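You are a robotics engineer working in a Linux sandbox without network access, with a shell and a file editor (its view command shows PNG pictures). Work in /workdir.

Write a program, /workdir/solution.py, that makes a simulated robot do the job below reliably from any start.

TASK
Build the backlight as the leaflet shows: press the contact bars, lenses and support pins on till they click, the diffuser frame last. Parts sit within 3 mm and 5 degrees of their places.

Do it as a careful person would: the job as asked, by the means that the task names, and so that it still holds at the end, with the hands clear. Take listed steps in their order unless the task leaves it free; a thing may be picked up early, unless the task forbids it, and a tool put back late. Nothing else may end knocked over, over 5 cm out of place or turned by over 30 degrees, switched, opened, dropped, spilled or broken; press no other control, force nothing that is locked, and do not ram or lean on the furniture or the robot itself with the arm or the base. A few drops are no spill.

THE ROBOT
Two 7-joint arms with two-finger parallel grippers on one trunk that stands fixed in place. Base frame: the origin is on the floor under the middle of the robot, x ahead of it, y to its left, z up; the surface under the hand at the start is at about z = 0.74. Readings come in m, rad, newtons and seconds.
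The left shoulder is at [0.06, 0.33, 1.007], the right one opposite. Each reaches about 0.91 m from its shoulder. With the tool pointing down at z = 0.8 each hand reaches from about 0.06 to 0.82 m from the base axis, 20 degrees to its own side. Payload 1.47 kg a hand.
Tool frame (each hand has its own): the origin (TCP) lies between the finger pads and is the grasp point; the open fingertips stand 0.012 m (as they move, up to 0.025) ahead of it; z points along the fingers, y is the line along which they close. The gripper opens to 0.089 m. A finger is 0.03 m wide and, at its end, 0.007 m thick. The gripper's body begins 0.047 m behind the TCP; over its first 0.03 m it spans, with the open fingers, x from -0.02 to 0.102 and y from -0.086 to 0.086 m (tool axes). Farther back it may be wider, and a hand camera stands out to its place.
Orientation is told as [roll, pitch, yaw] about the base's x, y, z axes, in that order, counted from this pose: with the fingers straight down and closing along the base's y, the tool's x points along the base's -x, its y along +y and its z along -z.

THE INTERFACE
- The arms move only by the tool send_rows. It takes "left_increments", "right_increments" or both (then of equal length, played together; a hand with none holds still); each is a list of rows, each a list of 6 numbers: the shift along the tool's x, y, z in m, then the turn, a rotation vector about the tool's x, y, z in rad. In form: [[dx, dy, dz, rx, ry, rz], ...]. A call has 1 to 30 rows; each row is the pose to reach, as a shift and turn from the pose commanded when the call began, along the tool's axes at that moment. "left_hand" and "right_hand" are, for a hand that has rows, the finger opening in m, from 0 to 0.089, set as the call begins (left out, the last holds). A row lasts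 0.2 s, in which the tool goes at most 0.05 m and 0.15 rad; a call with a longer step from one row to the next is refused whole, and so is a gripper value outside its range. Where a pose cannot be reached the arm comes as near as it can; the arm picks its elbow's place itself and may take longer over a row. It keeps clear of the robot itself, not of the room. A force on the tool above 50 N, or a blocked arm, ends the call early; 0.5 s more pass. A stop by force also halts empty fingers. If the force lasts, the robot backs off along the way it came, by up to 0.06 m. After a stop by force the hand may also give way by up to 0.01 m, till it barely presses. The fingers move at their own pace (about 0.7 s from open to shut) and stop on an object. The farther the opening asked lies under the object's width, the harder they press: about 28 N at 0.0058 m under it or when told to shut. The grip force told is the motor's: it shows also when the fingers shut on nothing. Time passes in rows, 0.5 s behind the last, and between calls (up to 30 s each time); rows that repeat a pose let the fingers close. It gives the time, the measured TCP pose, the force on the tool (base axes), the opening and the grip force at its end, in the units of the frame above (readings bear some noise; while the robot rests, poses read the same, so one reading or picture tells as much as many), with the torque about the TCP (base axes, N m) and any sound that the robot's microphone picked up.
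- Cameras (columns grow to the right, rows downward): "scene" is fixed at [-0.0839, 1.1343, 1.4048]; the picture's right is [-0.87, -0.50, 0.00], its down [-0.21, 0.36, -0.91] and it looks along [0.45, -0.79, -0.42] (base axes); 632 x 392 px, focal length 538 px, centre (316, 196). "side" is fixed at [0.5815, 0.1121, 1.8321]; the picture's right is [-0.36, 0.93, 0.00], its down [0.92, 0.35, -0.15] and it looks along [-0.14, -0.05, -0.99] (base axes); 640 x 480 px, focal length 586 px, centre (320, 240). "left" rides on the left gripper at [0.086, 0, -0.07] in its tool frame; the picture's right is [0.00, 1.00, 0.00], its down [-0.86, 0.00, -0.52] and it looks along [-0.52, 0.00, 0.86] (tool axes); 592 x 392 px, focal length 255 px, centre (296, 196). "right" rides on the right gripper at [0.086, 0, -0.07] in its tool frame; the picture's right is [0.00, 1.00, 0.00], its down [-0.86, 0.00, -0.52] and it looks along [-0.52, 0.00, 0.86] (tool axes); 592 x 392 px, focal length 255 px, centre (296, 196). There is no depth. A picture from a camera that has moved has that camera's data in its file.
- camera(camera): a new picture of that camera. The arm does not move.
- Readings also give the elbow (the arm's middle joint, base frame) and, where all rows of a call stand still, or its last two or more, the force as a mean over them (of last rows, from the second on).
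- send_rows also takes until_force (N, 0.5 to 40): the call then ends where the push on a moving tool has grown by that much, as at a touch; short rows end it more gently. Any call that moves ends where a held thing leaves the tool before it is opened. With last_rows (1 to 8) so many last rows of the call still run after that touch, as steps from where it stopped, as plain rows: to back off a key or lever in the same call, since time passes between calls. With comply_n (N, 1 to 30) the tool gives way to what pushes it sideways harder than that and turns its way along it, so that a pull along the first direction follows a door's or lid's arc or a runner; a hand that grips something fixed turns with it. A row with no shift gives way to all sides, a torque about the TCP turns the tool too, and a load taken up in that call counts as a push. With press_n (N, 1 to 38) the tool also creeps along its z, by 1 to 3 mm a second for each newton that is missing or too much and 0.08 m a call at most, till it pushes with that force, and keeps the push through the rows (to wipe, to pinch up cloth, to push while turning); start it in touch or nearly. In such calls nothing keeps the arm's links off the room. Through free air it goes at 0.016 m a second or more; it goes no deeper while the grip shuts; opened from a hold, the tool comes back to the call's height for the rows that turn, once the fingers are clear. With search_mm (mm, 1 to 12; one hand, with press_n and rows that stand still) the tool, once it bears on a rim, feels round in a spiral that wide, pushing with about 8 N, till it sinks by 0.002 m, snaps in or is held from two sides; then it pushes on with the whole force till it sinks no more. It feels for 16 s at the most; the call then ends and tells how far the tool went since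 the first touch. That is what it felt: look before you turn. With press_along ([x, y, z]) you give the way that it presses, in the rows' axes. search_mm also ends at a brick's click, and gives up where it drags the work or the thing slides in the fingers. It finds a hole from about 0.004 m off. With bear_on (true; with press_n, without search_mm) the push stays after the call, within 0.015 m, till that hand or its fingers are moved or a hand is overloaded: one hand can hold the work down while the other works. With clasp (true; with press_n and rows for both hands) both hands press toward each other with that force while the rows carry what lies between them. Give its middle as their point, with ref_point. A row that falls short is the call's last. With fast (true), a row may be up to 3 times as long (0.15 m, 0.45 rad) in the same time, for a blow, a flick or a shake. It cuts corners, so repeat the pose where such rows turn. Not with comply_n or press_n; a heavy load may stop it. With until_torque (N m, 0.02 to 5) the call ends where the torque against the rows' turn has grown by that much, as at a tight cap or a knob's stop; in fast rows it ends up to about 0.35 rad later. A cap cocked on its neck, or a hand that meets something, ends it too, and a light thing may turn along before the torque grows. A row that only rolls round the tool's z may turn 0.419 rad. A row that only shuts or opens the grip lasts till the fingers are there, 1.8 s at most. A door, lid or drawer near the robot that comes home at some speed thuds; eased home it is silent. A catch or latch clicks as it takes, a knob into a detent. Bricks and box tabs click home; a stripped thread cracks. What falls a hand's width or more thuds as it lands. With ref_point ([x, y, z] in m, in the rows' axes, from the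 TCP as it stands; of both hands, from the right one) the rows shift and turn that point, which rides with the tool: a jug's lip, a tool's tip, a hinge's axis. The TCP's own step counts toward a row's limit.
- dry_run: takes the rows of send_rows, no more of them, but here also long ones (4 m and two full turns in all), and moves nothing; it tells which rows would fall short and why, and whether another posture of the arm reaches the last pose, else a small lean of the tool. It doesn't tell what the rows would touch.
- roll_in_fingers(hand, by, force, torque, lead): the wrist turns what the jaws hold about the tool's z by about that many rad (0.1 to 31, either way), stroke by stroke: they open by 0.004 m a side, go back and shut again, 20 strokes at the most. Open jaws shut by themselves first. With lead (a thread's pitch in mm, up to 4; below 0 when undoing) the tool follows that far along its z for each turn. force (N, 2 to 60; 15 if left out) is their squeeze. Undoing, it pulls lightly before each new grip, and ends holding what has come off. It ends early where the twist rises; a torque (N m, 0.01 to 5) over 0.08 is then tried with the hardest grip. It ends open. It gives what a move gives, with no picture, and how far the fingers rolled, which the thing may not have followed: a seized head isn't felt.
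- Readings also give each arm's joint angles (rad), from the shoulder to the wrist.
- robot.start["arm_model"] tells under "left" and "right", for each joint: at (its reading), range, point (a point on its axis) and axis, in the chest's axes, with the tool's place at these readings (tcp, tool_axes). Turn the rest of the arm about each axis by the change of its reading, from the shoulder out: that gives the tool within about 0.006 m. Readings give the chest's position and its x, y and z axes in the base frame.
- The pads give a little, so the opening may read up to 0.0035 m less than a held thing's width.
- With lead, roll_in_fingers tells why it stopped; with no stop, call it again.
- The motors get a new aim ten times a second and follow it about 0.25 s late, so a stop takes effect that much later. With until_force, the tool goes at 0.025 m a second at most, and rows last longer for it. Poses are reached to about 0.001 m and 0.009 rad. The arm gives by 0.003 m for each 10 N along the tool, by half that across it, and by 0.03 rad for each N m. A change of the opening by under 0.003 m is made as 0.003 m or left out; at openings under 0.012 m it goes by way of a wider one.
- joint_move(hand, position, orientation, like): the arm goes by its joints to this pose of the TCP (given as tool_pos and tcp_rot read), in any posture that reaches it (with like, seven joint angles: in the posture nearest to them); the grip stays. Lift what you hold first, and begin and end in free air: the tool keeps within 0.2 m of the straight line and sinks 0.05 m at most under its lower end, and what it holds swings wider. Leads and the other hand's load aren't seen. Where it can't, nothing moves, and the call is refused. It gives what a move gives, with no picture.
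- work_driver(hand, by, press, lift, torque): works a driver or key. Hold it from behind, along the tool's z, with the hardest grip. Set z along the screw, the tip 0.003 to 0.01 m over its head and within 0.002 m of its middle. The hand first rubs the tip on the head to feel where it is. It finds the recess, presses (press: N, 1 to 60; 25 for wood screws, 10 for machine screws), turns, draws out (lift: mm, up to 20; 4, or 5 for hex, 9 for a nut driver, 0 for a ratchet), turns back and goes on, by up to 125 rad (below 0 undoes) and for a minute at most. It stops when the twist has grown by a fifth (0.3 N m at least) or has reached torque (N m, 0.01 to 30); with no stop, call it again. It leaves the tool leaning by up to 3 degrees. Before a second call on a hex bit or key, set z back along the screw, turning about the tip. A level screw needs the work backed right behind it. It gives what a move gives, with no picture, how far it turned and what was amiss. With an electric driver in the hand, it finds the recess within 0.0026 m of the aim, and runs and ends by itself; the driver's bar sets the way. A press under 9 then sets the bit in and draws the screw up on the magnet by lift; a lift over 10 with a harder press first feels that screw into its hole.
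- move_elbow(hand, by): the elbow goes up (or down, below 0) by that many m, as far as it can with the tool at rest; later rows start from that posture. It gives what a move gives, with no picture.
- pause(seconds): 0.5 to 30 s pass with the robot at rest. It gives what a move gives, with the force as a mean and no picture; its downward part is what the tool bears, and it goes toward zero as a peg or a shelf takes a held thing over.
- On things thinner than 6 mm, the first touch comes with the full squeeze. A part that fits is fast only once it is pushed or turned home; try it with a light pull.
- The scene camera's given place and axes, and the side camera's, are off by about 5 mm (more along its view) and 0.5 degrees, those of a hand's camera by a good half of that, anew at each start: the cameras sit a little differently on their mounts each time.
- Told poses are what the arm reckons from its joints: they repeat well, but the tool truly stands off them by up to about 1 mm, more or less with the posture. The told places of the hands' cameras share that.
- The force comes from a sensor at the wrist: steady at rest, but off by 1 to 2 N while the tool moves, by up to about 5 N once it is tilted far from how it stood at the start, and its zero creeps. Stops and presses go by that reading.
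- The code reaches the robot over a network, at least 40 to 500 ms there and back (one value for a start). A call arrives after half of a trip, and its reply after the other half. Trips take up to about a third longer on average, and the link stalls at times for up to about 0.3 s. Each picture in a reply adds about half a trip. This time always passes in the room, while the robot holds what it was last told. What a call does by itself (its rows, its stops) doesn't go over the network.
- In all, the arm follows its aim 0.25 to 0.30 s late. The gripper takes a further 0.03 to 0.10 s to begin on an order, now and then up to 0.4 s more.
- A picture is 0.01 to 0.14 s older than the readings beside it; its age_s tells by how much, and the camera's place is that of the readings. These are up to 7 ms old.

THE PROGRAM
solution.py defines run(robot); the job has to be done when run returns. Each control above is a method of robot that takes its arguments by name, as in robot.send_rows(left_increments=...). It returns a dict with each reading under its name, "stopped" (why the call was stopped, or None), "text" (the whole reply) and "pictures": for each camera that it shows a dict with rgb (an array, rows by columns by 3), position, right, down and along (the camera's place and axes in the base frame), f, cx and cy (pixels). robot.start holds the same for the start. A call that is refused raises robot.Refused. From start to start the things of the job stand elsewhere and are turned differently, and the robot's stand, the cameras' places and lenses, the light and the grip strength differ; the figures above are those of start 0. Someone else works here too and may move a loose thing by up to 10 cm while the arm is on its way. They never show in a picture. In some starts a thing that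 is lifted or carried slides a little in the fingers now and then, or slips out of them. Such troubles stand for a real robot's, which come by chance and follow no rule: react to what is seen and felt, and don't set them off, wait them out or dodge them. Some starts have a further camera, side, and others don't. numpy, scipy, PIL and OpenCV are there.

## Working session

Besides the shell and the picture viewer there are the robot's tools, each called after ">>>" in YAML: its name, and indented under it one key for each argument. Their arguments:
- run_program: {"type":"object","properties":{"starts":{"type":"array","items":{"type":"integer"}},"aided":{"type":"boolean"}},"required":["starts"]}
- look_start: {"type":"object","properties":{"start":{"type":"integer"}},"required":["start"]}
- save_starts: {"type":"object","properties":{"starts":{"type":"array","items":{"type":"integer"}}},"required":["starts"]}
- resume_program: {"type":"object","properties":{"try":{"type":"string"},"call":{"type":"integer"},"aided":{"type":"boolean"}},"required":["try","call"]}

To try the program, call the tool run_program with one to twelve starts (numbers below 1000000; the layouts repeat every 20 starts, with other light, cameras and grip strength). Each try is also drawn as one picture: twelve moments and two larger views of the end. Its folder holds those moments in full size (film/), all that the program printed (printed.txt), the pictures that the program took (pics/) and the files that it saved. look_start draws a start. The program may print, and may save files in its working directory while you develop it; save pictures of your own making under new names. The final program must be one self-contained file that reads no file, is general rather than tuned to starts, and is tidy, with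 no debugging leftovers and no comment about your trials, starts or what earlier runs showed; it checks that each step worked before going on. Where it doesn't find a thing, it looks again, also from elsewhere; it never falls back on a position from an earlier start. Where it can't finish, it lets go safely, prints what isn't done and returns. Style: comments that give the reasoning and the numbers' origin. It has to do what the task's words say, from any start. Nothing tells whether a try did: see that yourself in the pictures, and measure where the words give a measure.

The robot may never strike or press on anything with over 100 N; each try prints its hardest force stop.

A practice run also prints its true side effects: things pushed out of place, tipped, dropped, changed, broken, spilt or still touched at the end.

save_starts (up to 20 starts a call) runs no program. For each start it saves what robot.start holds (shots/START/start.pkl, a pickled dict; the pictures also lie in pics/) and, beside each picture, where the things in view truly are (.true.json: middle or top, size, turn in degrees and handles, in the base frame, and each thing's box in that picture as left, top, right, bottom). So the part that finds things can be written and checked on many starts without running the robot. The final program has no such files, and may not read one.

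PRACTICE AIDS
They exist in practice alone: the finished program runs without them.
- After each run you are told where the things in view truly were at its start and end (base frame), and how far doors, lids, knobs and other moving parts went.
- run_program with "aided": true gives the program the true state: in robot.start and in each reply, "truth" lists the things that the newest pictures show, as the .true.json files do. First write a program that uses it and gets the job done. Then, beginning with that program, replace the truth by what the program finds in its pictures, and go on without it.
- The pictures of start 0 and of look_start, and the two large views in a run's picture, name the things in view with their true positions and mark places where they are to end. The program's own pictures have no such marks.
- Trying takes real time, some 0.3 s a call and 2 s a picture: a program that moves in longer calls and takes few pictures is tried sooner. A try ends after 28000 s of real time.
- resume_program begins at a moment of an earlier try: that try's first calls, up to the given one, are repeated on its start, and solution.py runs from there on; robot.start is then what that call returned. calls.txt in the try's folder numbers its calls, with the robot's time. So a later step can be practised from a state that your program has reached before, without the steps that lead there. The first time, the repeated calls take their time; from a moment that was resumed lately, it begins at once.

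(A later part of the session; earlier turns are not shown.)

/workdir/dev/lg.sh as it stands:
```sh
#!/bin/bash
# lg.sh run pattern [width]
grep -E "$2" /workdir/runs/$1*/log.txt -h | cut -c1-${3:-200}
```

```bash
cd /workdir && dev/lg.sh 016_start41 "." 190 | sed -E 's/ pan \[.*//' | grep -v "touch \[" | grep -v "lower from" | awk -F'[[ ]' '$2<548' | cut -c1-175
```

```text
[17 p5 27s] calib right [-1.78, 2.6, -1.79, -0.01, 0.3, -0.18]
[31 p9 57s] calib left [-0.58, 0.88, -4.97, -0.2, -0.01, 0.17]
[31 p9 57s] leaflet [156.0, 21.5, -2.1, 1.7, -55.7, 3.2] True
[34 p10 79s] confirm strip [354.3, 5.5, 760.5] t0 h0.0 -> strip [354.4, 5.6, 761.0] t0 h0.0 s0.77  TRUE strip err[0.4, 0.6, 1.0] t0 y-90.0
[37 p10 87s]   plan left seat (0, 0, 0) open27 grip [354.0, 6.0, 782.0] yaw-270 lean0 release [506.0, 5.0, 781.0] yaw-270 lean0
[38 p11 87s]   refit True strip [354.1, 5.4, 760.6] t0 h0.1  TRUE strip err[0.1, 0.4, 0.6] t0 y-90.0
[44 p11 98s]   picked [0.0, 0.0, 22.0, 127.3, -127.3, -0.0] w 0.018
[46 p12 101s]   held s0.77 [0.6, -0.0, 22.4, -127.2, 127.3, -0.2]  TRUE strip err[-0.3, 0.5, 0.7] t0 y-90.0
[50 p13 108s]   held s0.78 [0.4, -0.0, 22.7, -127.1, 127.2, -0.3]  TRUE strip err[0.5, 0.6, 0.3] t0 y-90.0
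[57 p14 119s] SEATED strip [505.3, 7.1, 759.9] t0 h0.2  TRUE strip err[0.3, 1.1, -1.1] t0 y-90.0
[61 p15 126s] confirm strip [353.9, 5.0, 761.5] t0 h0.2 -> None  TRUE strip err[47.9, 0.0, 1.5] t0 y-90.0
[64 p16 131s] confirm strip [307.1, 5.5, 761.7] t0 h0.1 -> strip [306.1, 5.0, 760.9] t0 h0.0 s0.79  TRUE strip err[0.1, -0.0, 0.9] t0 y-90.0
[67 p16 137s]   plan left seat (0, 0, 0) open27 grip [306.0, 5.0, 782.0] yaw-270 lean0 release [439.0, 7.0, 781.0] yaw-270 lean0
[68 p17 137s]   refit True strip [306.0, 5.0, 760.6] t0 h0.1  TRUE strip err[-0.0, 0.0, 0.6] t0 y-90.0
[76 p17 149s]   picked [-0.2, 0.0, 21.8, 127.3, -127.3, -0.0] w 0.018
[78 p18 152s]   held s0.78 [-0.4, 0.0, 22.2, 127.2, -127.4, -0.1]  TRUE strip err[-0.3, -0.1, 0.4] t0 y-90.0
[88 p19 168s] SEATED strip [439.5, 7.4, 760.6] t0 h0.1  TRUE strip err[0.5, 1.4, -0.4] t0 y-90.0
[92 p20 173s] confirm bar [327.9, 235.3, 755.0] t0 h-82.0 -> bar [328.7, 233.7, 753.7] t0 h-82.2 s0.85  TRUE bar err[-0.3, 1.7, -1.3] t0 y98.0
[92 p20 173s]   plan None
[96 p21 178s] confirm bar [329.2, 237.4, 752.8] t0 h-82.3 -> bar [328.5, 233.8, 753.5] t0 h-82.2 s0.85  TRUE bar err[-0.5, 1.8, -1.5] t0 y98.0
[100 p22 184s] confirm bar [330.2, 239.2, 752.6] t0 h-82.3 -> bar [328.4, 233.6, 753.7] t0 h-82.2 s0.84  TRUE bar err[-0.6, 1.6, -1.3] t0 y98.0
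[100 p22 184s] Setback: no grip fits the contact bar where it lies.
[104 p23 190s] confirm bar [328.5, 233.8, 753.5] t0 h-82.2 -> bar [328.6, 233.7, 753.8] t0 h-82.2 s0.86  TRUE bar err[-0.4, 1.7, -1.2] t0 y98.0
[110 p23 204s]   plan right seat (0, 0, 0) open25 grip [329.0, 234.0, 776.0] yaw-172 lean0 release [472.0, 90.0, 789.0] yaw-180 lean0
[111 p24 204s]   refit True bar [327.3, 231.9, 754.3] t0 h-82.1  TRUE bar err[-1.7, -0.1, -0.7] t0 y98.0
[116 p24 213s]   picked [-0.3, 0.0, 27.4, 127.3, 127.3, 0.0] w 0.0159
[118 p25 216s]   held s0.62 [1.0, 0.1, 27.3, 126.6, 126.3, 1.9]  TRUE bar err[-0.3, 0.1, -0.6] t0 y90.0
[121 p25 225s]     send_rows {'press_n': 20} heard: snap [470.9, 89.2, 788.0] [-0.8, -0.7, 18.8]
[126 p26 232s] SEATED bar [472.2, 87.2, 767.5] t0 h90.2  TRUE bar err[0.2, 0.2, 0.5] t0 y90.0
[130 p27 238s] confirm bar [328.4, 233.4, 754.0] t0 h-82.2 -> None  TRUE bar err[-27.6, -165.6, -1.0] t0 y-81.0
[134 p28 245s] look_over True ['strip [306.3, 5.5, 760.3] t0 h0.1 s0.83', 'strip [306.3, 5.5, 760.3] t0 h0.1 s0.84', 'strip [306.3, 5.5, 760.3] t0 h0.1 s0.68', 'strip [306.3, 
[139 p29 258s] look_over True ['strip [306.3, 5.5, 760.3] t0 h0.1 s0.83', 'strip [306.3, 5.5, 760.3] t0 h0.1 s0.84', 'strip [306.3, 5.5, 760.3] t0 h0.1 s0.68', 'strip [306.3, 
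[144 p30 270s] look_over True ['strip [306.3, 5.5, 760.3] t0 h0.1 s0.83', 'strip [306.3, 5.5, 760.3] t0 h0.1 s0.84', 'strip [306.3, 5.5, 760.3] t0 h0.1 s0.68', 'strip [306.3, 
[147 p31 277s] look_over True ['strip [306.3, 5.5, 760.3] t0 h0.1 s0.83', 'strip [306.3, 5.5, 760.3] t0 h0.1 s0.84', 'strip [306.3, 5.5, 760.3] t0 h0.1 s0.68', 'strip [306.3, 
[150 p32 285s] look_over True ['strip [306.3, 5.5, 760.3] t0 h0.1 s0.83', 'strip [306.3, 5.5, 760.3] t0 h0.1 s0.84', 'strip [306.3, 5.5, 760.3] t0 h0.1 s0.68', 'strip [306.3, 
[153 p33 292s] look_over True ['strip [306.3, 5.5, 760.3] t0 h0.1 s0.83', 'strip [306.3, 5.5, 760.3] t0 h0.1 s0.84', 'strip [306.3, 5.5, 760.3] t0 h0.1 s0.68', 'strip [306.3, 
[156 p34 297s] look_over True ['strip [306.3, 5.5, 760.3] t0 h0.1 s0.83', 'strip [306.3, 5.5, 760.3] t0 h0.1 s0.84', 'strip [306.3, 5.5, 760.3] t0 h0.1 s0.68', 'strip [306.3, 
[161 p35 308s] look_over True ['strip [306.3, 5.5, 760.3] t0 h0.1 s0.83', 'strip [306.3, 5.5, 760.3] t0 h0.1 s0.84', 'strip [306.3, 5.5, 760.3] t0 h0.1 s0.68', 'strip [306.3, 
[164 p36 312s] look_over True ['strip [306.3, 5.5, 760.3] t0 h0.1 s0.83', 'strip [306.3, 5.5, 760.3] t0 h0.1 s0.84', 'strip [306.3, 5.5, 760.3] t0 h0.1 s0.68', 'strip [306.3, 
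[167 p37 317s] confirm bar [354.9, 399.9, 754.4] t0 h-80.7 -> bar [355.5, 400.8, 753.5] t0 h-80.6 s0.85  TRUE bar err[-0.5, 1.8, -1.5] t0 y-81.0
[171 p37 325s]   plan left seat (0, 0, 0) open25 grip [355.0, 401.0, 776.0] yaw-171 lean0 release [473.0, -79.0, 790.0] yaw-180 lean0
[172 p38 325s]   refit True bar [354.2, 399.0, 754.1] t0 h-80.6  TRUE bar err[-1.8, -0.0, -0.9] t0 y-81.0
[177 p38 334s]   picked [0.3, 0.0, 28.0, 127.3, 127.3, 0.0] w 0.0159
[179 p39 339s]   held s0.61 [0.8, -0.0, 28.1, 126.1, 126.1, 2.5]  TRUE bar err[-0.1, 0.4, -2.8] t0 y-90.0
[182 p39 347s]     send_rows {'press_n': 20} heard: snap [470.4, -78.4, 787.6] [-1.5, 2.0, 20.0]
[187 p40 354s] SEATED bar [472.2, -76.7, 767.5] t0 h90.1  TRUE bar err[0.2, 0.3, 0.5] t0 y-90.0
[195 p42 365s] confirm lens [503.4, 72.2, 766.5] t180 h180.0 -> None  TRUE lens err[30.4, 267.2, 12.5] t0 y-90.0
[203 p44 381s] confirm lens [529.0, -304.7, 754.4] t0 h0.0 -> lens [528.4, -304.5, 754.9] t0 h0.0 s0.70  TRUE lens err[0.4, 0.5, 0.9] t0 y-90.0
[209 p44 400s]   plan right seat (0, 0, 0) open27 grip [528.0, -305.0, 777.0] yaw-270 lean0 release [505.0, 54.0, 788.0] yaw-240 lean0
[210 p45 400s]   refit True lens [528.6, -304.3, 754.9] t0 h0.0  TRUE lens err[0.6, 0.7, 0.9] t0 y-90.0
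[216 p45 410s]   picked [0.3, 0.0, 26.1, 127.4, -127.2, 0.0] w 0.018
[218 p46 414s]   held s0.75 [0.1, -0.0, 26.0, -126.6, 126.4, -1.8]  TRUE lens err[0.1, -0.0, 1.0] t0 y-60.0
[221 p46 421s]     send_rows {'press_n': 20} heard: snap [504.9, 55.1, 788.1] [-1.7, -1.1, 20.0]
[226 p47 428s] SEATED lens [505.1, 53.1, 766.7] t0 h-0.1  TRUE lens err[1.1, 0.1, 0.7] t0 y-60.0
[234 p49 439s] confirm lens [445.2, 67.7, 766.6] t180 h180.0 -> None  TRUE lens err[-58.8, 14.7, 0.6] t0 y-60.0
[242 p51 456s] confirm lens [504.9, 69.8, 766.8] t0 h0.0 -> None  TRUE lens err[0.9, 16.8, 0.8] t0 y-60.0
[250 p53 471s] confirm lens [447.8, 73.9, 766.7] t180 h180.0 -> None  TRUE lens err[-56.2, 20.9, 0.7] t0 y-60.0
[258 p55 488s] confirm lens [509.6, -51.3, 766.6] t180 h180.0 -> None  TRUE lens err[5.6, -104.3, 0.6] t0 y-60.0
[266 p57 505s] confirm lens [353.1, -154.2, 754.1] t0 h0.0 -> None  TRUE pin err[-49.9, 55.8, -4.9] t0 y-90.0
[274 p59 520s] confirm lens [443.8, -142.1, 754.7] t0 h0.0 -> lens [443.1, -142.8, 755.3] t0 h0.0 s0.77  TRUE lens err[0.1, 0.2, 1.3] t0 y107.0
[278 p59 530s]   plan right seat (0, 0, 0) open27 grip [443.0, -143.0, 777.0] yaw-90 lean0 release [505.0, 5.0, 788.0] yaw-75 lean0
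[279 p60 530s]   refit True lens [443.3, -142.6, 755.3] t0 h0.0  TRUE lens err[0.3, 0.4, 1.3] t0 y107.0
[284 p60 540s]   picked [0.1, 0.0, 26.6, 127.4, 127.2, 0.0] w 0.018
[286 p61 543s]   held s0.41 [-0.1, -0.1, 26.7, -127.3, -127.2, 0.1]  TRUE lens err[0.2, 0.1, 0.1] t0 y122.0
[293 p61 555s]     send_rows {'press_n': 20} heard: snap [505.8, 6.1, 788.5] [-2.0, -1.3, 19.6]
[298 p62 561s] SEATED lens [504.9, 5.8, 766.8] t0 h0.2  TRUE lens err[-0.1, 0.8, 0.8] t0 y122.0
[299 p62 563s] Setback: the right arm stopped short: None.
[307 p64 574s] confirm lens [439.0, -56.0, 766.7] t0 h0.0 -> None  TRUE lens err[-66.0, -61.0, 0.7] t0 y122.0
[315 p66 591s] confirm lens [472.9, -251.4, 754.0] t0 h0.0 -> lens [473.5, -249.8, 755.3] t0 h0.0 s0.73  TRUE lens err[0.5, 0.2, 1.3] t0 y-90.0
[319 p66 604s]   plan right seat (0, 0, 0) open27 grip [474.0, -250.0, 777.0] yaw-90 lean0 release [505.0, -42.0, 789.0] yaw-75 lean0
[320 p67 604s]   refit True lens [473.3, -250.1, 755.3] t0 h0.0  TRUE lens err[0.3, -0.1, 1.3] t0 y-90.0
[325 p67 614s]   picked [-0.4, 0.0, 25.6, 127.1, 127.5, 0.0] w 0.018
[327 p68 617s]   held s0.48 [-0.2, -0.1, 25.5, 126.4, 126.8, 1.4]  TRUE lens err[0.1, 0.0, 0.9] t0 y-75.0
[330 p68 624s]     send_rows {'press_n': 20} heard: snap [505.6, -42.0, 787.9] [-2.6, -1.0, 20.5]
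[335 p69 631s] SEATED lens [505.1, -42.4, 766.7] t0 h0.2  TRUE lens err[0.1, 0.6, 0.7] t0 y-75.0
[343 p71 644s] confirm lens [473.4, -193.1, 754.6] t180 h180.0 -> lens [473.3, -194.9, 755.2] t0 h0.0 s0.79  TRUE lens err[0.3, 0.1, 1.2] t0 y-90.0
[347 p71 655s]   plan right seat (0, 0, 0) open27 grip [473.0, -195.0, 777.0] yaw-90 lean0 release [439.0, 53.0, 788.0] yaw-60 lean0
[348 p72 655s]   refit True lens [473.4, -195.0, 755.1] t0 h0.0  TRUE lens err[0.4, -0.0, 1.1] t0 y-90.0
[357 p72 669s]   picked [0.7, 0.0, 25.9, 127.1, 127.5, 0.0] w 0.018
[359 p73 672s]   held s0.39 [0.6, -0.4, 26.2, -126.6, -126.9, 1.2]  TRUE lens err[0.1, -0.3, 0.3] t0 y-60.0
[363 p73 680s]     send_rows {'press_n': 20} heard: snap [440.2, 53.7, 788.1] [-0.9, -1.0, 18.8]
[368 p74 687s] SEATED lens [439.3, 52.9, 766.3] t0 h0.2  TRUE lens err[0.3, -0.1, 0.3] t0 y-60.0
[376 p76 700s] confirm lens [579.5, -388.8, 744.4] t0 h0.0 -> lens [578.4, -388.6, 745.1] t0 h0.0 s0.64  TRUE lens err[0.4, 0.4, 1.1] t0 y-131.0
[380 p76 711s]   plan right seat (0, -11, 0) open27 grip [576.0, -399.0, 767.0] yaw75 lean0 release [445.0, -5.0, 788.0] yaw-240 lean0
[381 p77 711s]   refit True lens [578.4, -388.8, 745.1] t0 h0.0  TRUE lens err[0.4, 0.2, 1.1] t0 y-131.0
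[386 p77 720s]   picked [-10.9, 0.0, 26.2, 109.8, -142.6, -0.0] w 0.018
[388 p78 725s]   held s0.64 [-11.0, 0.1, 26.4, 109.7, -142.4, -0.3]  TRUE lens err[-0.2, 0.1, 0.9] t0 y-86.0
[391 p78 732s]     send_rows {'press_n': 20} heard: snap [445.7, -4.0, 788.6] [-1.8, -0.6, 20.5]
[396 p79 739s] SEATED lens [439.2, 4.7, 766.9] t0 h0.3  TRUE lens err[0.2, 0.7, 0.9] t0 y-85.0
[404 p81 753s] confirm lens [600.0, -274.3, 744.4] t0 h0.0 -> lens [600.1, -276.0, 745.1] t0 h0.0 s0.71  TRUE lens err[0.1, 0.0, 1.1] t0 y52.0
[408 p81 763s]   plan right seat (0, -11, 0) open27 grip [611.0, -276.0, 767.0] yaw-180 lean0 release [449.0, -38.0, 789.0] yaw-149 lean0
[409 p82 763s]   refit True lens [600.3, -275.9, 745.1] t0 h0.0  TRUE lens err[0.3, 0.1, 1.1] t0 y52.0
[418 p82 777s]   picked [-11.0, 0.0, 26.2, 180.0, 0.4, 0.0] w 0.018
[420 p83 781s]   held s0.77 [-11.8, 0.2, 26.0, -180.0, -0.4, -2.3]  TRUE lens err[-0.2, -0.8, 0.1] t0 y82.0
[423 p83 788s]     send_rows {'press_n': 20} heard: snap [449.4, -37.0, 788.0] [-0.8, -0.4, 19.4]
[428 p84 795s] SEATED lens [439.8, -43.1, 767.3] t0 h0.2  TRUE lens err[0.8, 0.9, 1.3] t0 y82.0
[436 p86 808s] confirm pin [404.7, -212.4, 754.2] t0 h0.0 -> pin [403.7, -209.6, 755.6] t0 h0.0 s0.86  TRUE pin err[0.7, 0.4, 0.9] t0 y-90.0
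[440 p86 821s]   plan right seat (0, 0, 0) open23 grip [404.0, -210.0, 778.0] yaw-270 lean0 release [473.0, 29.0, 787.0] yaw-270 lean0
[441 p87 821s]   refit True pin [403.5, -209.8, 755.6] t0 h0.0  TRUE pin err[0.5, 0.2, 0.9] t0 y-90.0
[446 p87 831s]   picked [-0.0, 0.0, 27.0, 127.5, -127.1, 0.0] w 0.0141
[448 p88 834s]   held s0.74 [-0.7, -0.1, 27.1, -127.3, 126.8, -0.4]  TRUE pin err[0.5, 0.8, -0.1] t0 y-90.0
[451 p88 842s]     send_rows {'press_n': 20} heard: snap [472.6, 28.6, 787.1] [-1.7, -0.7, 20.3]
[456 p89 849s] SEATED pin [472.5, 28.4, 765.1] t0 h0.1  TRUE pin err[0.5, 0.4, 0.3] t0 y-90.0
[464 p91 864s] confirm lens [309.6, -281.4, 755.2] t0 h0.0 -> pin [314.0, -278.1, 758.3] t90 h69.0 s0.85  TRUE pin err[0.6, -0.2, 1.3] t90 y-22.0
[470 p91 880s]   plan left stand (0, -11, 0) open23 grip [318.0, -268.0, 778.0] yaw-111 lean0 release [342.0, -6.0, 777.0] yaw-120 lean60
[471 p92 880s]   refit True pin [314.2, -277.2, 758.4] t90 h69.0  TRUE pin err[0.7, 0.7, 1.4] t90 y-22.0
[477 p92 891s]   picked [-15.5, 0.0, 19.6, -127.3, -0.0, -127.3] w 0.0141
[494 p94 917s] confirm pin [348.0, 4.9, 755.2] t0 h0.0 -> pin [346.2, 1.6, 754.9] t0 h0.0 s0.80  TRUE pin err[0.2, 0.6, 0.2] t0 y-98.0
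[498 p94 928s]   plan left seat (0, 0, 0) open23 grip [346.0, 2.0, 777.0] yaw-270 lean0 release [473.0, -20.0, 787.0] yaw-270 lean0
[499 p95 928s]   refit True pin [346.2, 1.6, 754.9] t0 h0.0  TRUE pin err[0.2, 0.6, 0.2] t0 y-98.0
[507 p95 941s]   picked [0.6, 0.0, 26.3, 127.4, -127.2, 0.0] w 0.0141
[509 p96 944s]   held s0.51 [0.0, -0.1, 26.3, 127.2, -126.9, -0.4]  TRUE pin err[0.5, 0.6, -0.7] t0 y-98.0
[512 p96 951s]     send_rows {'press_n': 20} heard: snap [472.2, -18.8, 785.8] [-2.4, 2.8, 20.8]
[517 p97 958s] SEATED pin [472.1, -17.5, 764.1] t0 h0.1  TRUE pin err[0.1, 0.5, -0.7] t0 y-101.0
[521 p98 963s] confirm frame [503.5, 341.3, 761.6] t0 h-1.0 -> frame [502.6, 344.7, 759.1] t0 h-1.1 s0.88  TRUE frame err[-1.4, 3.7, -1.9] t0 y-91.0
[524 p98 968s]   plan left seat (0, 0, 0) open17 grip [432.0, 346.0, 786.0] yaw89 lean0 release [402.0, 6.0, 807.0] yaw-270 lean0
[525 p99 968s]   refit False frame [502.6, 344.7, 759.1] t0 h-1.1  TRUE frame err[-1.4, 3.7, -1.9] t0 y-91.0
[525 p99 968s] Setback: the diffuser frame is no longer where it was.
[529 p100 976s] confirm frame [501.6, 346.9, 757.0] t0 h-1.1 -> frame [504.1, 341.9, 761.0] t0 h-1.0 s0.80  TRUE frame err[0.1, 0.9, 0.0] t0 y-91.0
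[532 p100 980s]   plan left seat (0, 0, 0) open17 grip [434.0, 343.0, 787.0] yaw89 lean0 release [402.0, 6.0, 807.0] yaw-270 lean0
[533 p101 980s]   refit True frame [504.2, 343.1, 760.7] t0 h-1.2  TRUE frame err[0.2, 2.1, -0.3] t0 y-91.0
[542 p101 994s]   picked [-0.2, -70.2, 37.1, 127.3, -127.3, -0.0] w 0.0081
[544 p102 998s] Setback: the pan isn't where it was.
```

```bash
cd /workdir; ls; wc -l parts/*; ls runs | tail -30; cat dev/build.sh; cat dev/ed.py; cat dev/lg.sh
```

```text
dev
lst.py
parts
pics
runs
shots
solution.py
start0
   19 parts/00_head.py
  124 parts/10_geometry.py
  212 parts/20_shapes.py
  221 parts/30_vision.py
  392 parts/40_scene.py
  296 parts/50_arm.py
  265 parts/60_plans.py
  364 parts/70_job.py
 1893 total
002_start3
003_start3
004_start3
005_start3
006_start26
006_start29
006_start32
006_start37
007_start3
008_start29
009_start29
010_start29
011_start23
011_start30
012_start29
013_start29
014_start21
014_start23
014_start30
015_start41
015_start45
015_start46
015_start49
015_start52
015_start55
015_start57
015_start59
016_start41
016_start43
016_start50
#!/bin/bash
cd /workdir; cat parts/*.py > solution.py
[ "$1" = final ] || cat dev/tail.py $2 >> solution.py
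python -c "import ast;ast.parse(open('solution.py').read())" && wc -l solution.py
def sub(f, a, b, n=1):
    f = path(f); s = open(f).read(); assert s.count(a) == n, (f, a, s.count(a)); open(f, 'w').write(s.replace(a, b))
def cut(f, a, b, new):
    f = path(f); s = open(f).read(); i = s.index(a); j = s.index(b, i) if b else len(s); open(f, 'w').write(s[:i] + new + s[j:])
def path(f):
    import glob
    return glob.glob(f'/workdir/parts/*{f}.py')[0] if '/' not in f else f
#!/bin/bash
# lg.sh run pattern [width]
grep -E "$2" /workdir/runs/$1*/log.txt -h | cut -c1-${3:-200}
```

```bash
cd /workdir; cat parts/00_head.py parts/10_geometry.py parts/20_shapes.py
```

```text
"""Builds the backlight of the leaflet: LED strips, contact bars, lenses, pins, frame.

Every place comes from the hand cameras: a model of a thing's edges is fitted to the pictures.
The pan and the strips first serve as a target to calibrate those cameras. For each seat the
program then finds a loose part, looks at it closely, plans a grip that clears everything
near, measures how the part sits in the fingers, lowers it by touch and presses till it
clicks. A part that lies on its side or back is first stood up on a free patch of the board.

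Lengths are metres, but the sizes in the shapes are millimetres. These sizes were measured on
the parts in calibrated pictures; those of the hand are from the robot's description.
"""
import heapq
import itertools
import re
from types import SimpleNamespace

import cv2
import numpy as np
from scipy.spatial.transform import Rotation


# ---------------------------------------------------------------- geometry

MM = 0.001
UP = np.array([0.0, 0.0, 1.0])


def turn(vector):
    """Rotation matrix of a rotation vector."""
    return cv2.Rodrigues(np.array(vector, float))[0]


def rotation_vector(axes):
    return Rotation.from_matrix(axes).as_rotvec()


def pose(place=(0, 0, 0), axes=np.eye(3)):
    """4 x 4 matrix of a frame that stands at `place` with these axes."""
    frame = np.eye(4)
    frame[:3, :3], frame[:3, 3] = axes, place
    return frame


def carry(frame, points):
    """Points given in `frame`, in the frame's parent."""
    return np.asarray(points) @ frame[:3, :3].T + frame[:3, 3]


def inverse(frame):
    return pose(-frame[:3, :3].T @ frame[:3, 3], frame[:3, :3].T)


def shifted(frame, shift):
    return pose(frame[:3, 3] + shift, frame[:3, :3])


def twisted(frame, twist):
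    """The frame shifted by twist[:3] and turned about its own origin by twist[3:]."""
    return pose(frame[:3, 3] + twist[:3], turn(twist[3:]) @ frame[:3, :3])


def twist_between(start, end):
    """The twist that takes one frame to another."""
    return np.r_[end[:3, 3] - start[:3, 3], rotation_vector(end[:3, :3] @ start[:3, :3].T)]


def unit(vectors):
    vectors = np.asarray(vectors, float)
    return vectors / np.maximum(np.linalg.norm(vectors, axis=-1, keepdims=True), 1e-12)


def angle_between(a, b):
    return float(np.arccos(np.clip(unit(a) @ unit(b), -1, 1)))


def swing(start, end):
    """Rotation vector of the shortest turn that takes one direction to another."""
    axis = np.cross(start, end)
    if np.linalg.norm(axis) < 1e-9:
        axis = np.cross(start, [0.6, 0.8, 0.0])
    return unit(axis) * angle_between(start, end)


def heading(vector):
    return float(np.arctan2(vector[1], vector[0]))


def distance(a, b):
    """Distance between the origins of two frames."""
    return float(np.linalg.norm(a[:3, 3] - b[:3, 3]))


def grid(*ranges):
    """All combinations of the given coordinates, one a row."""
    return np.stack(np.meshgrid(*ranges, indexing="ij"), -1).reshape(-1, len(ranges))


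class Boxes:
    """Oriented boxes: what hides things from a camera and what a hand must miss."""

    def __init__(self, groups):
        """groups: pairs of a frame and its boxes, each box [low corner, high corner]."""
        groups = [(frame, boxes) for frame, boxes in groups if len(boxes)]
        self.axes = np.concatenate([np.tile(f[:3, :3], (len(b), 1, 1)) for f, b in groups])
        self.middles = np.concatenate([carry(f, b.mean(1)) for f, b in groups])
        self.halves = np.concatenate([(b[:, 1] - b[:, 0]) / 2 for _, b in groups])

    def _local(self, points):
        return (points[None] - self.middles[:, None]) @ self.axes

    def _gaps(self, points):
        beyond = np.abs(self._local(points)) - self.halves[:, None]
        return np.linalg.norm(np.maximum(beyond, 0), axis=2) + np.minimum(beyond.max(2), 0)

    def gaps(self, points):
        """Distance from each point to the nearest box (below 0 inside one)."""
        return self._gaps(points).min(0)

    def room(self, frame, boxes, enough):
        """Least gap to the given boxes of a frame, `enough` at most. The gap of two boxes is the
        widest one along the 15 axes that can part them."""
        other = Boxes([(frame, boxes)])
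        mine, theirs = np.nonzero(self._gaps(other.middles) < np.linalg.norm(other.halves, axis=1) + enough)
        if not len(mine):
            return enough
        a, b = self.axes[mine].transpose(0, 2, 1), other.axes[theirs].transpose(0, 2, 1)
        ways = np.concatenate([a, b, unit(np.cross(a[:, :, None], b[:, None]).reshape(-1, 9, 3))], 1)
        gaps = (np.abs(ways @ (self.middles[mine] - other.middles[theirs])[..., None])
                - np.abs(ways @ self.axes[mine]) @ self.halves[mine, :, None]
                - np.abs(ways @ other.axes[theirs]) @ other.halves[theirs, :, None])
        return min(enough, float(gaps.max(1).min()))

    def hide(self, eye, points):
        """For each point: does a box stand between it and the eye?"""
        # The last 1.5 mm of a ray don't count, or a thing would hide its own edges.
        ends = points + 1.5 * MM * unit(eye - points)
        start = self._local(eye[None])
        run = self._local(ends) - start
        run[np.abs(run) < 1e-9] = 1e-9
        low = (-self.halves[:, None] - start) / run
        high = (self.halves[:, None] - start) / run
        enter, leave = np.minimum(low, high).max(2), np.maximum(low, high).min(2)
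        return ((enter < leave) & (enter < 1) & (leave > 0)).any(0)


# ---------------------------------------------------------------- shapes

# How an edge looks: its inner side is brighter or darker, it is a thin dark line, or it is
# any change of colour (a part between the fingers is in their shadow).
BRIGHT, DARK, LINE, ANY = 1, -1, 2, 0


def box(xs, ys, zs):
    return np.array([sorted(xs), sorted(ys), sorted(zs)], float).T * MM


def block(half_x, half_y, low, high, x=0, y=0):
    return box((x - half_x, x + half_x), (y - half_y, y + half_y), (low, high))


def walls(half_x, half_y, thick, low, high):
    """The four sides of an open box."""
    return ([box((s * half_x, s * (half_x - thick)), (-half_y, half_y), (low, high)) for s in (1, -1)]
            + [box((-half_x, half_x), (s * half_y, s * (half_y - thick)), (low, high)) for s in (1, -1)])


def edge_rows(points, tangents, look, facing):
    """Edge samples: point, tangent (inner side on its left), the direction that the camera has
    to be in for the edge to show (zero: any) and its look."""
    return np.column_stack([points * MM, tangents, facing, np.full(len(points), look)])


def wall_facing(tangents, side):
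    """side 1: the edge shows with the wall outside it; -1: with the wall inside it; 0: always."""
    return side * np.cross(tangents, UP) - 0.1 * abs(side) * UP


def rectangle(half_x, half_y, z, look, side=0, x=0, y=0, pitch=5):
    corners = np.array([[1, -1], [1, 1], [-1, 1], [-1, -1], [1, -1]]) * [half_x, half_y] + [x, y]
    rows = []
    for a, b in zip(corners, corners[1:]):
        count = max(2, int(np.linalg.norm(b - a) / pitch))
        share = (np.arange(count)[:, None] + 1) / (count + 1)
        tangents = np.tile(np.r_[unit(b - a), 0], (count, 1))
        points = np.column_stack([a + share * (b - a), np.full(count, z)])
        rows.append(edge_rows(points, tangents, look, wall_facing(tangents, side)))
    return np.vstack(rows)


def spokes(count):
    angles = (np.arange(count) + 0.5) * 2 * np.pi / count
    return np.column_stack([np.cos(angles), np.sin(angles), np.zeros(count)])


def circle(radius, z, look, side=0, x=0, y=0, count=24):
    tangents = np.cross(UP, spokes(count))
    return edge_rows(radius * spokes(count) + [x, y, z], tangents, look, wall_facing(tangents, side))


def revolved(*profile):
    """Corner points of a convex round body from its (radius, height) profile."""
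    return np.vstack([radius * spokes(32) + [0, 0, z] for radius, z in profile]) * MM


def corners_of(one_box):
    return grid(*one_box.T)


class Shape:
    """boxes bound it; edges are its fixed edges; hulls are convex pieces whose outline depends
    on the view. A loose part is gripped across its x axis: there it is `width` thick and has a
    straight wall between the heights `wall`. The fingertips may come down to the height `tips`
    without meeting what lies round its seat."""

    def __init__(self, name, boxes, edges=(), hulls=(), look=ANY, width=0, wall=(0, 0), tips=0, round_part=False):
        self.name, self.boxes, self.hulls, self.look = name, np.array(boxes), hulls, look
        self.edges = np.vstack(edges) if len(edges) else np.zeros((0, 10))
        self.width, self.wall, self.tips, self.round = width * MM, np.array(wall) * MM, tips * MM, round_part
        self.corners = np.vstack(hulls if round_part else [corners_of(one) for one in self.boxes])


# The pan's frame: origin under its middle on the board, x away from the robot, y along it.
RIB_X, POST_Y, LED_PITCH, STUD_Y, RIB_TOP, STRIP_TOP = 33, 83, 48, 24, 10, 12
RAIL_Y, RAIL_XS, RAIL_TOP = 66.5, (-185, -100), 9
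BOARD_XS, BOARD_YS, TABLE_TOP = (-205, 115), (-380, 420), -10
SIDES = (1, -1)

PAN = Shape(
    "pan",
    boxes=walls(70, 120, 2.5, 0, 28) + [block(70, 120, 0, 3)]
    + [block(6, 93, 0, RIB_TOP, x=s * RIB_X) for s in SIDES]
    + [block(7.5, 7.5, 0, RIB_TOP, y=s * STUD_Y) for s in SIDES]
    + [block(2, 2, 0, 15, y=s * STUD_Y) for s in SIDES]
    + [block(1.7, 1.7, 0, 23, s * RIB_X, t * POST_Y) for s in SIDES for t in SIDES],
    edges=[rectangle(70, 120, 28, BRIGHT), rectangle(67.5, 117.5, 28, DARK, side=-1)]
    + [rectangle(6, 93, RIB_TOP, BRIGHT, side=1, x=s * RIB_X) for s in SIDES]
    + [circle(7.5, RIB_TOP, BRIGHT, side=1, y=s * STUD_Y) for s in SIDES])

# What is fixed round the pan, in its frame: table, board, the board's two back walls, the
# brackets of the pan's nest and the rails that the strips come on.
BENCH = Shape(
    "bench",
    boxes=[block(900, 900, -60, TABLE_TOP), box(BOARD_XS, BOARD_YS, (TABLE_TOP, 0)),
           box((107, 115), (-380, -200), (TABLE_TOP, 42)), box((107, 115), (240, 420), (TABLE_TOP, 42))]
    + [box((s * 70, s * 78), (t * 106, t * 128), (0, 8)) for s in SIDES for t in SIDES]
    + [box((s * 56, s * 78), (t * 120, t * 128), (0, 8)) for s in SIDES for t in SIDES]
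    + [box(RAIL_XS, (s * RAIL_Y - 3, s * RAIL_Y + 3), (0, RAIL_TOP)) for s in SIDES])

# The room's wall stands 0.26 m to the right of the board; hand and elbow stay 5 cm off it.
ROOM = np.array([box((-900, 900), (-900, -590), (-100, 900))])

# The leaflet's frame: origin in the middle of its lower edge, z out of the page, x up the page.
LEAFLET = Shape("leaflet", boxes=[box((0, 315), (-210, 210), (-200, 0))],
                edges=[rectangle(157, 210, 0, BRIGHT, x=157, pitch=8)])
LEAFLET_SLOPE, LEAFLET_LIP = np.radians(55.7), -3

# A loose part's frame: origin in the middle of its underside, z up when it stands upright.
STRIP = Shape(
    "LED strip", width=18, wall=(0, 2), tips=-3.5, boxes=[block(9, 95, 0, 2)],
    edges=[rectangle(9, 95, 2, BRIGHT)]
    + [circle(8.15, 2, LINE, y=k * LED_PITCH)[np.abs(spokes(24)[:, 0]) < 0.8] for k in (-1, 0, 1)])
BAR = Shape("contact bar", width=16, wall=(0, 11), tips=1.5, boxes=[block(8, 46, 0, 11)], look=DARK,
            hulls=[corners_of(block(8, 46, 0, 11))], edges=[rectangle(2.2, 22.2, 11, BRIGHT, pitch=3)])
LENS = Shape("lens", width=18, wall=(0, 5.6), tips=1, round_part=True, boxes=[block(9, 9, 0, 9)],
             hulls=[revolved((9, 0), (9, 5.6), (8, 7.5), (6.4, 8.6), (4, 9))])
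PIN = Shape("support pin", width=14, wall=(0, 9), tips=1.5, round_part=True,
            boxes=[block(7, 7, 0, 9), block(3, 3, 9, 17.6)],
            hulls=[revolved((7, 0), (7, 9)), revolved((3.5, 9), (0.7, 17.6))])
FRAME = Shape(
    "diffuser frame", width=8, wall=(11, 22), tips=12.5,
    boxes=walls(74, 124, 7.6, 0, 22) + [block(66, 116, 8, 10.5)],
    edges=[rectangle(74, 124, 22, DARK, side=-1), rectangle(74, 124, 0, DARK, side=1),
           rectangle(66.4, 116.4, 22, BRIGHT, side=1), rectangle(66.4, 116.4, 10.5, BRIGHT, side=-1)])

# Rims that part a flat face (its edge rows and normal) from the wall beside it show as creases.
# A lens on its back shows little but its underside: its upright wall is as dark as the board.
RIMS = {PIN: [(circle(7, 9, ANY, side=1, count=32), UP), (circle(7, 0, ANY, side=1, count=32), -UP)],
        LENS: [(circle(9, 0, ANY, side=1, count=40), -UP)]}
LENS_UNDERSIDE = circle(9, 0, BRIGHT, count=40) * [1, 1, 1, -1, -1, -1, 1, 1, 1, 1]


class Thing:
    """A shape at a pose."""

    def __init__(self, shape, frame):
        self.shape, self.frame = shape, frame
        self.seen = False  # whether it has been looked at closely, or only sighted
        self.fresh = False  # whether the robot has just put it there
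        self.trouble = 0  # how often no grip was found for it
        self.score = 0  # how well it fitted the picture

    @property
    def middle(self):
        """Middle of its main body (for a pin, without the spike)."""
        return carry(self.frame, self.shape.boxes[0].mean(0) * UP)

    @property
    def axis(self):
        return self.frame[:3, 2]

    @property
    def bottom(self):
        return float(carry(self.frame, self.shape.corners)[:, 2].min())

    @property
    def tilt(self):
        return angle_between(self.axis, UP)

    @property
    def solid(self):
        return self.frame, self.shape.boxes


def seat(shape, x, y, z, yaw=0):
    return Thing(shape, pose(np.array([x, y, z]) * MM, turn(np.radians(yaw) * UP)))


# The seats in the pan's frame, in the order of the leaflet's steps.
SEATS = ([seat(STRIP, s * RIB_X, 0, RIB_TOP) for s in SIDES]
         + [seat(BAR, 0, s * POST_Y, STRIP_TOP, yaw=90) for s in SIDES]
         + [seat(LENS, s * RIB_X, k * LED_PITCH, STRIP_TOP) for s in SIDES for k in (1, 0, -1)]
         + [seat(PIN, 0, s * STUD_Y, RIB_TOP) for s in SIDES]
         + [seat(FRAME, 0, 0, 20)])


def fingertip(opening):
    """How far the fingertips stand ahead of the TCP: they swing on 55 mm links, from 12 mm
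    when open to 25.2 mm at an opening of 18.4 mm."""
    return (25.2 - 55 + np.sqrt(55 ** 2 - (opening / MM / 2 - 9.2) ** 2)) * MM


def hand_boxes(opening, grow=0):
    """The hand in its tool frame: two steps of each finger first, then knuckles, links, body,
    camera and wrist. `grow` widens the fingers outward, in mm."""
    half, tip = opening / MM / 2, fingertip(opening) / MM
    steps = [(15, 7, tip - 17.5, tip + grow), (15, 11.5, tip - 40, tip - 17.5 + grow),
             (17, 18, tip - 55, tip - 40 + grow), (19, 38, -47, tip - 55 + grow)]
    fingers = [box((-wide - grow, wide + grow), (s * half, s * (half + thick + grow)), (back, front))
               for wide, thick, back, front in steps for s in SIDES]
    return np.array(fingers + [box((-20, 20), (-60, 60), (-77, -47)), box((20, 102), (-25, 25), (-95, -47)),
                               box((-42, 42), (-52, 52), (-150, -77)), block(45, 45, -290, -150)])


def finger_outline(opening):
    """The outline of the open fingers as the hand's own camera sees it, in the tool frame: of
    each finger the pad's far side and end, the tip, and the two steps of its back."""
    lines = [((-13.7, 0, -30), (-13.7, 0, -8)), ((-10, 0, -2.7), (10, 0, -2.7)), ((15, 3, -2.3), (15, 5.5, -2.3)),
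             ((15, 7.9, -5), (15, 7.9, -14)), ((15, 9, -23), (15, 9, -33))]
    rows = []
    for (start, end), side in itertools.product(lines, SIDES):
        points = np.linspace(start, end, 3 + int(np.ptp([start, end], axis=0).max() / 2))
        points = (points + np.array([0, opening / 2, fingertip(opening)]) / MM) * [1, side, 1]
        tangents = np.tile(-side * unit(points[-1] - points[0]), (len(points), 1))
        rows.append(edge_rows(points, tangents, DARK, 0 * points))
    return Shape("fingers", hand_boxes(opening)[:2], rows)
```

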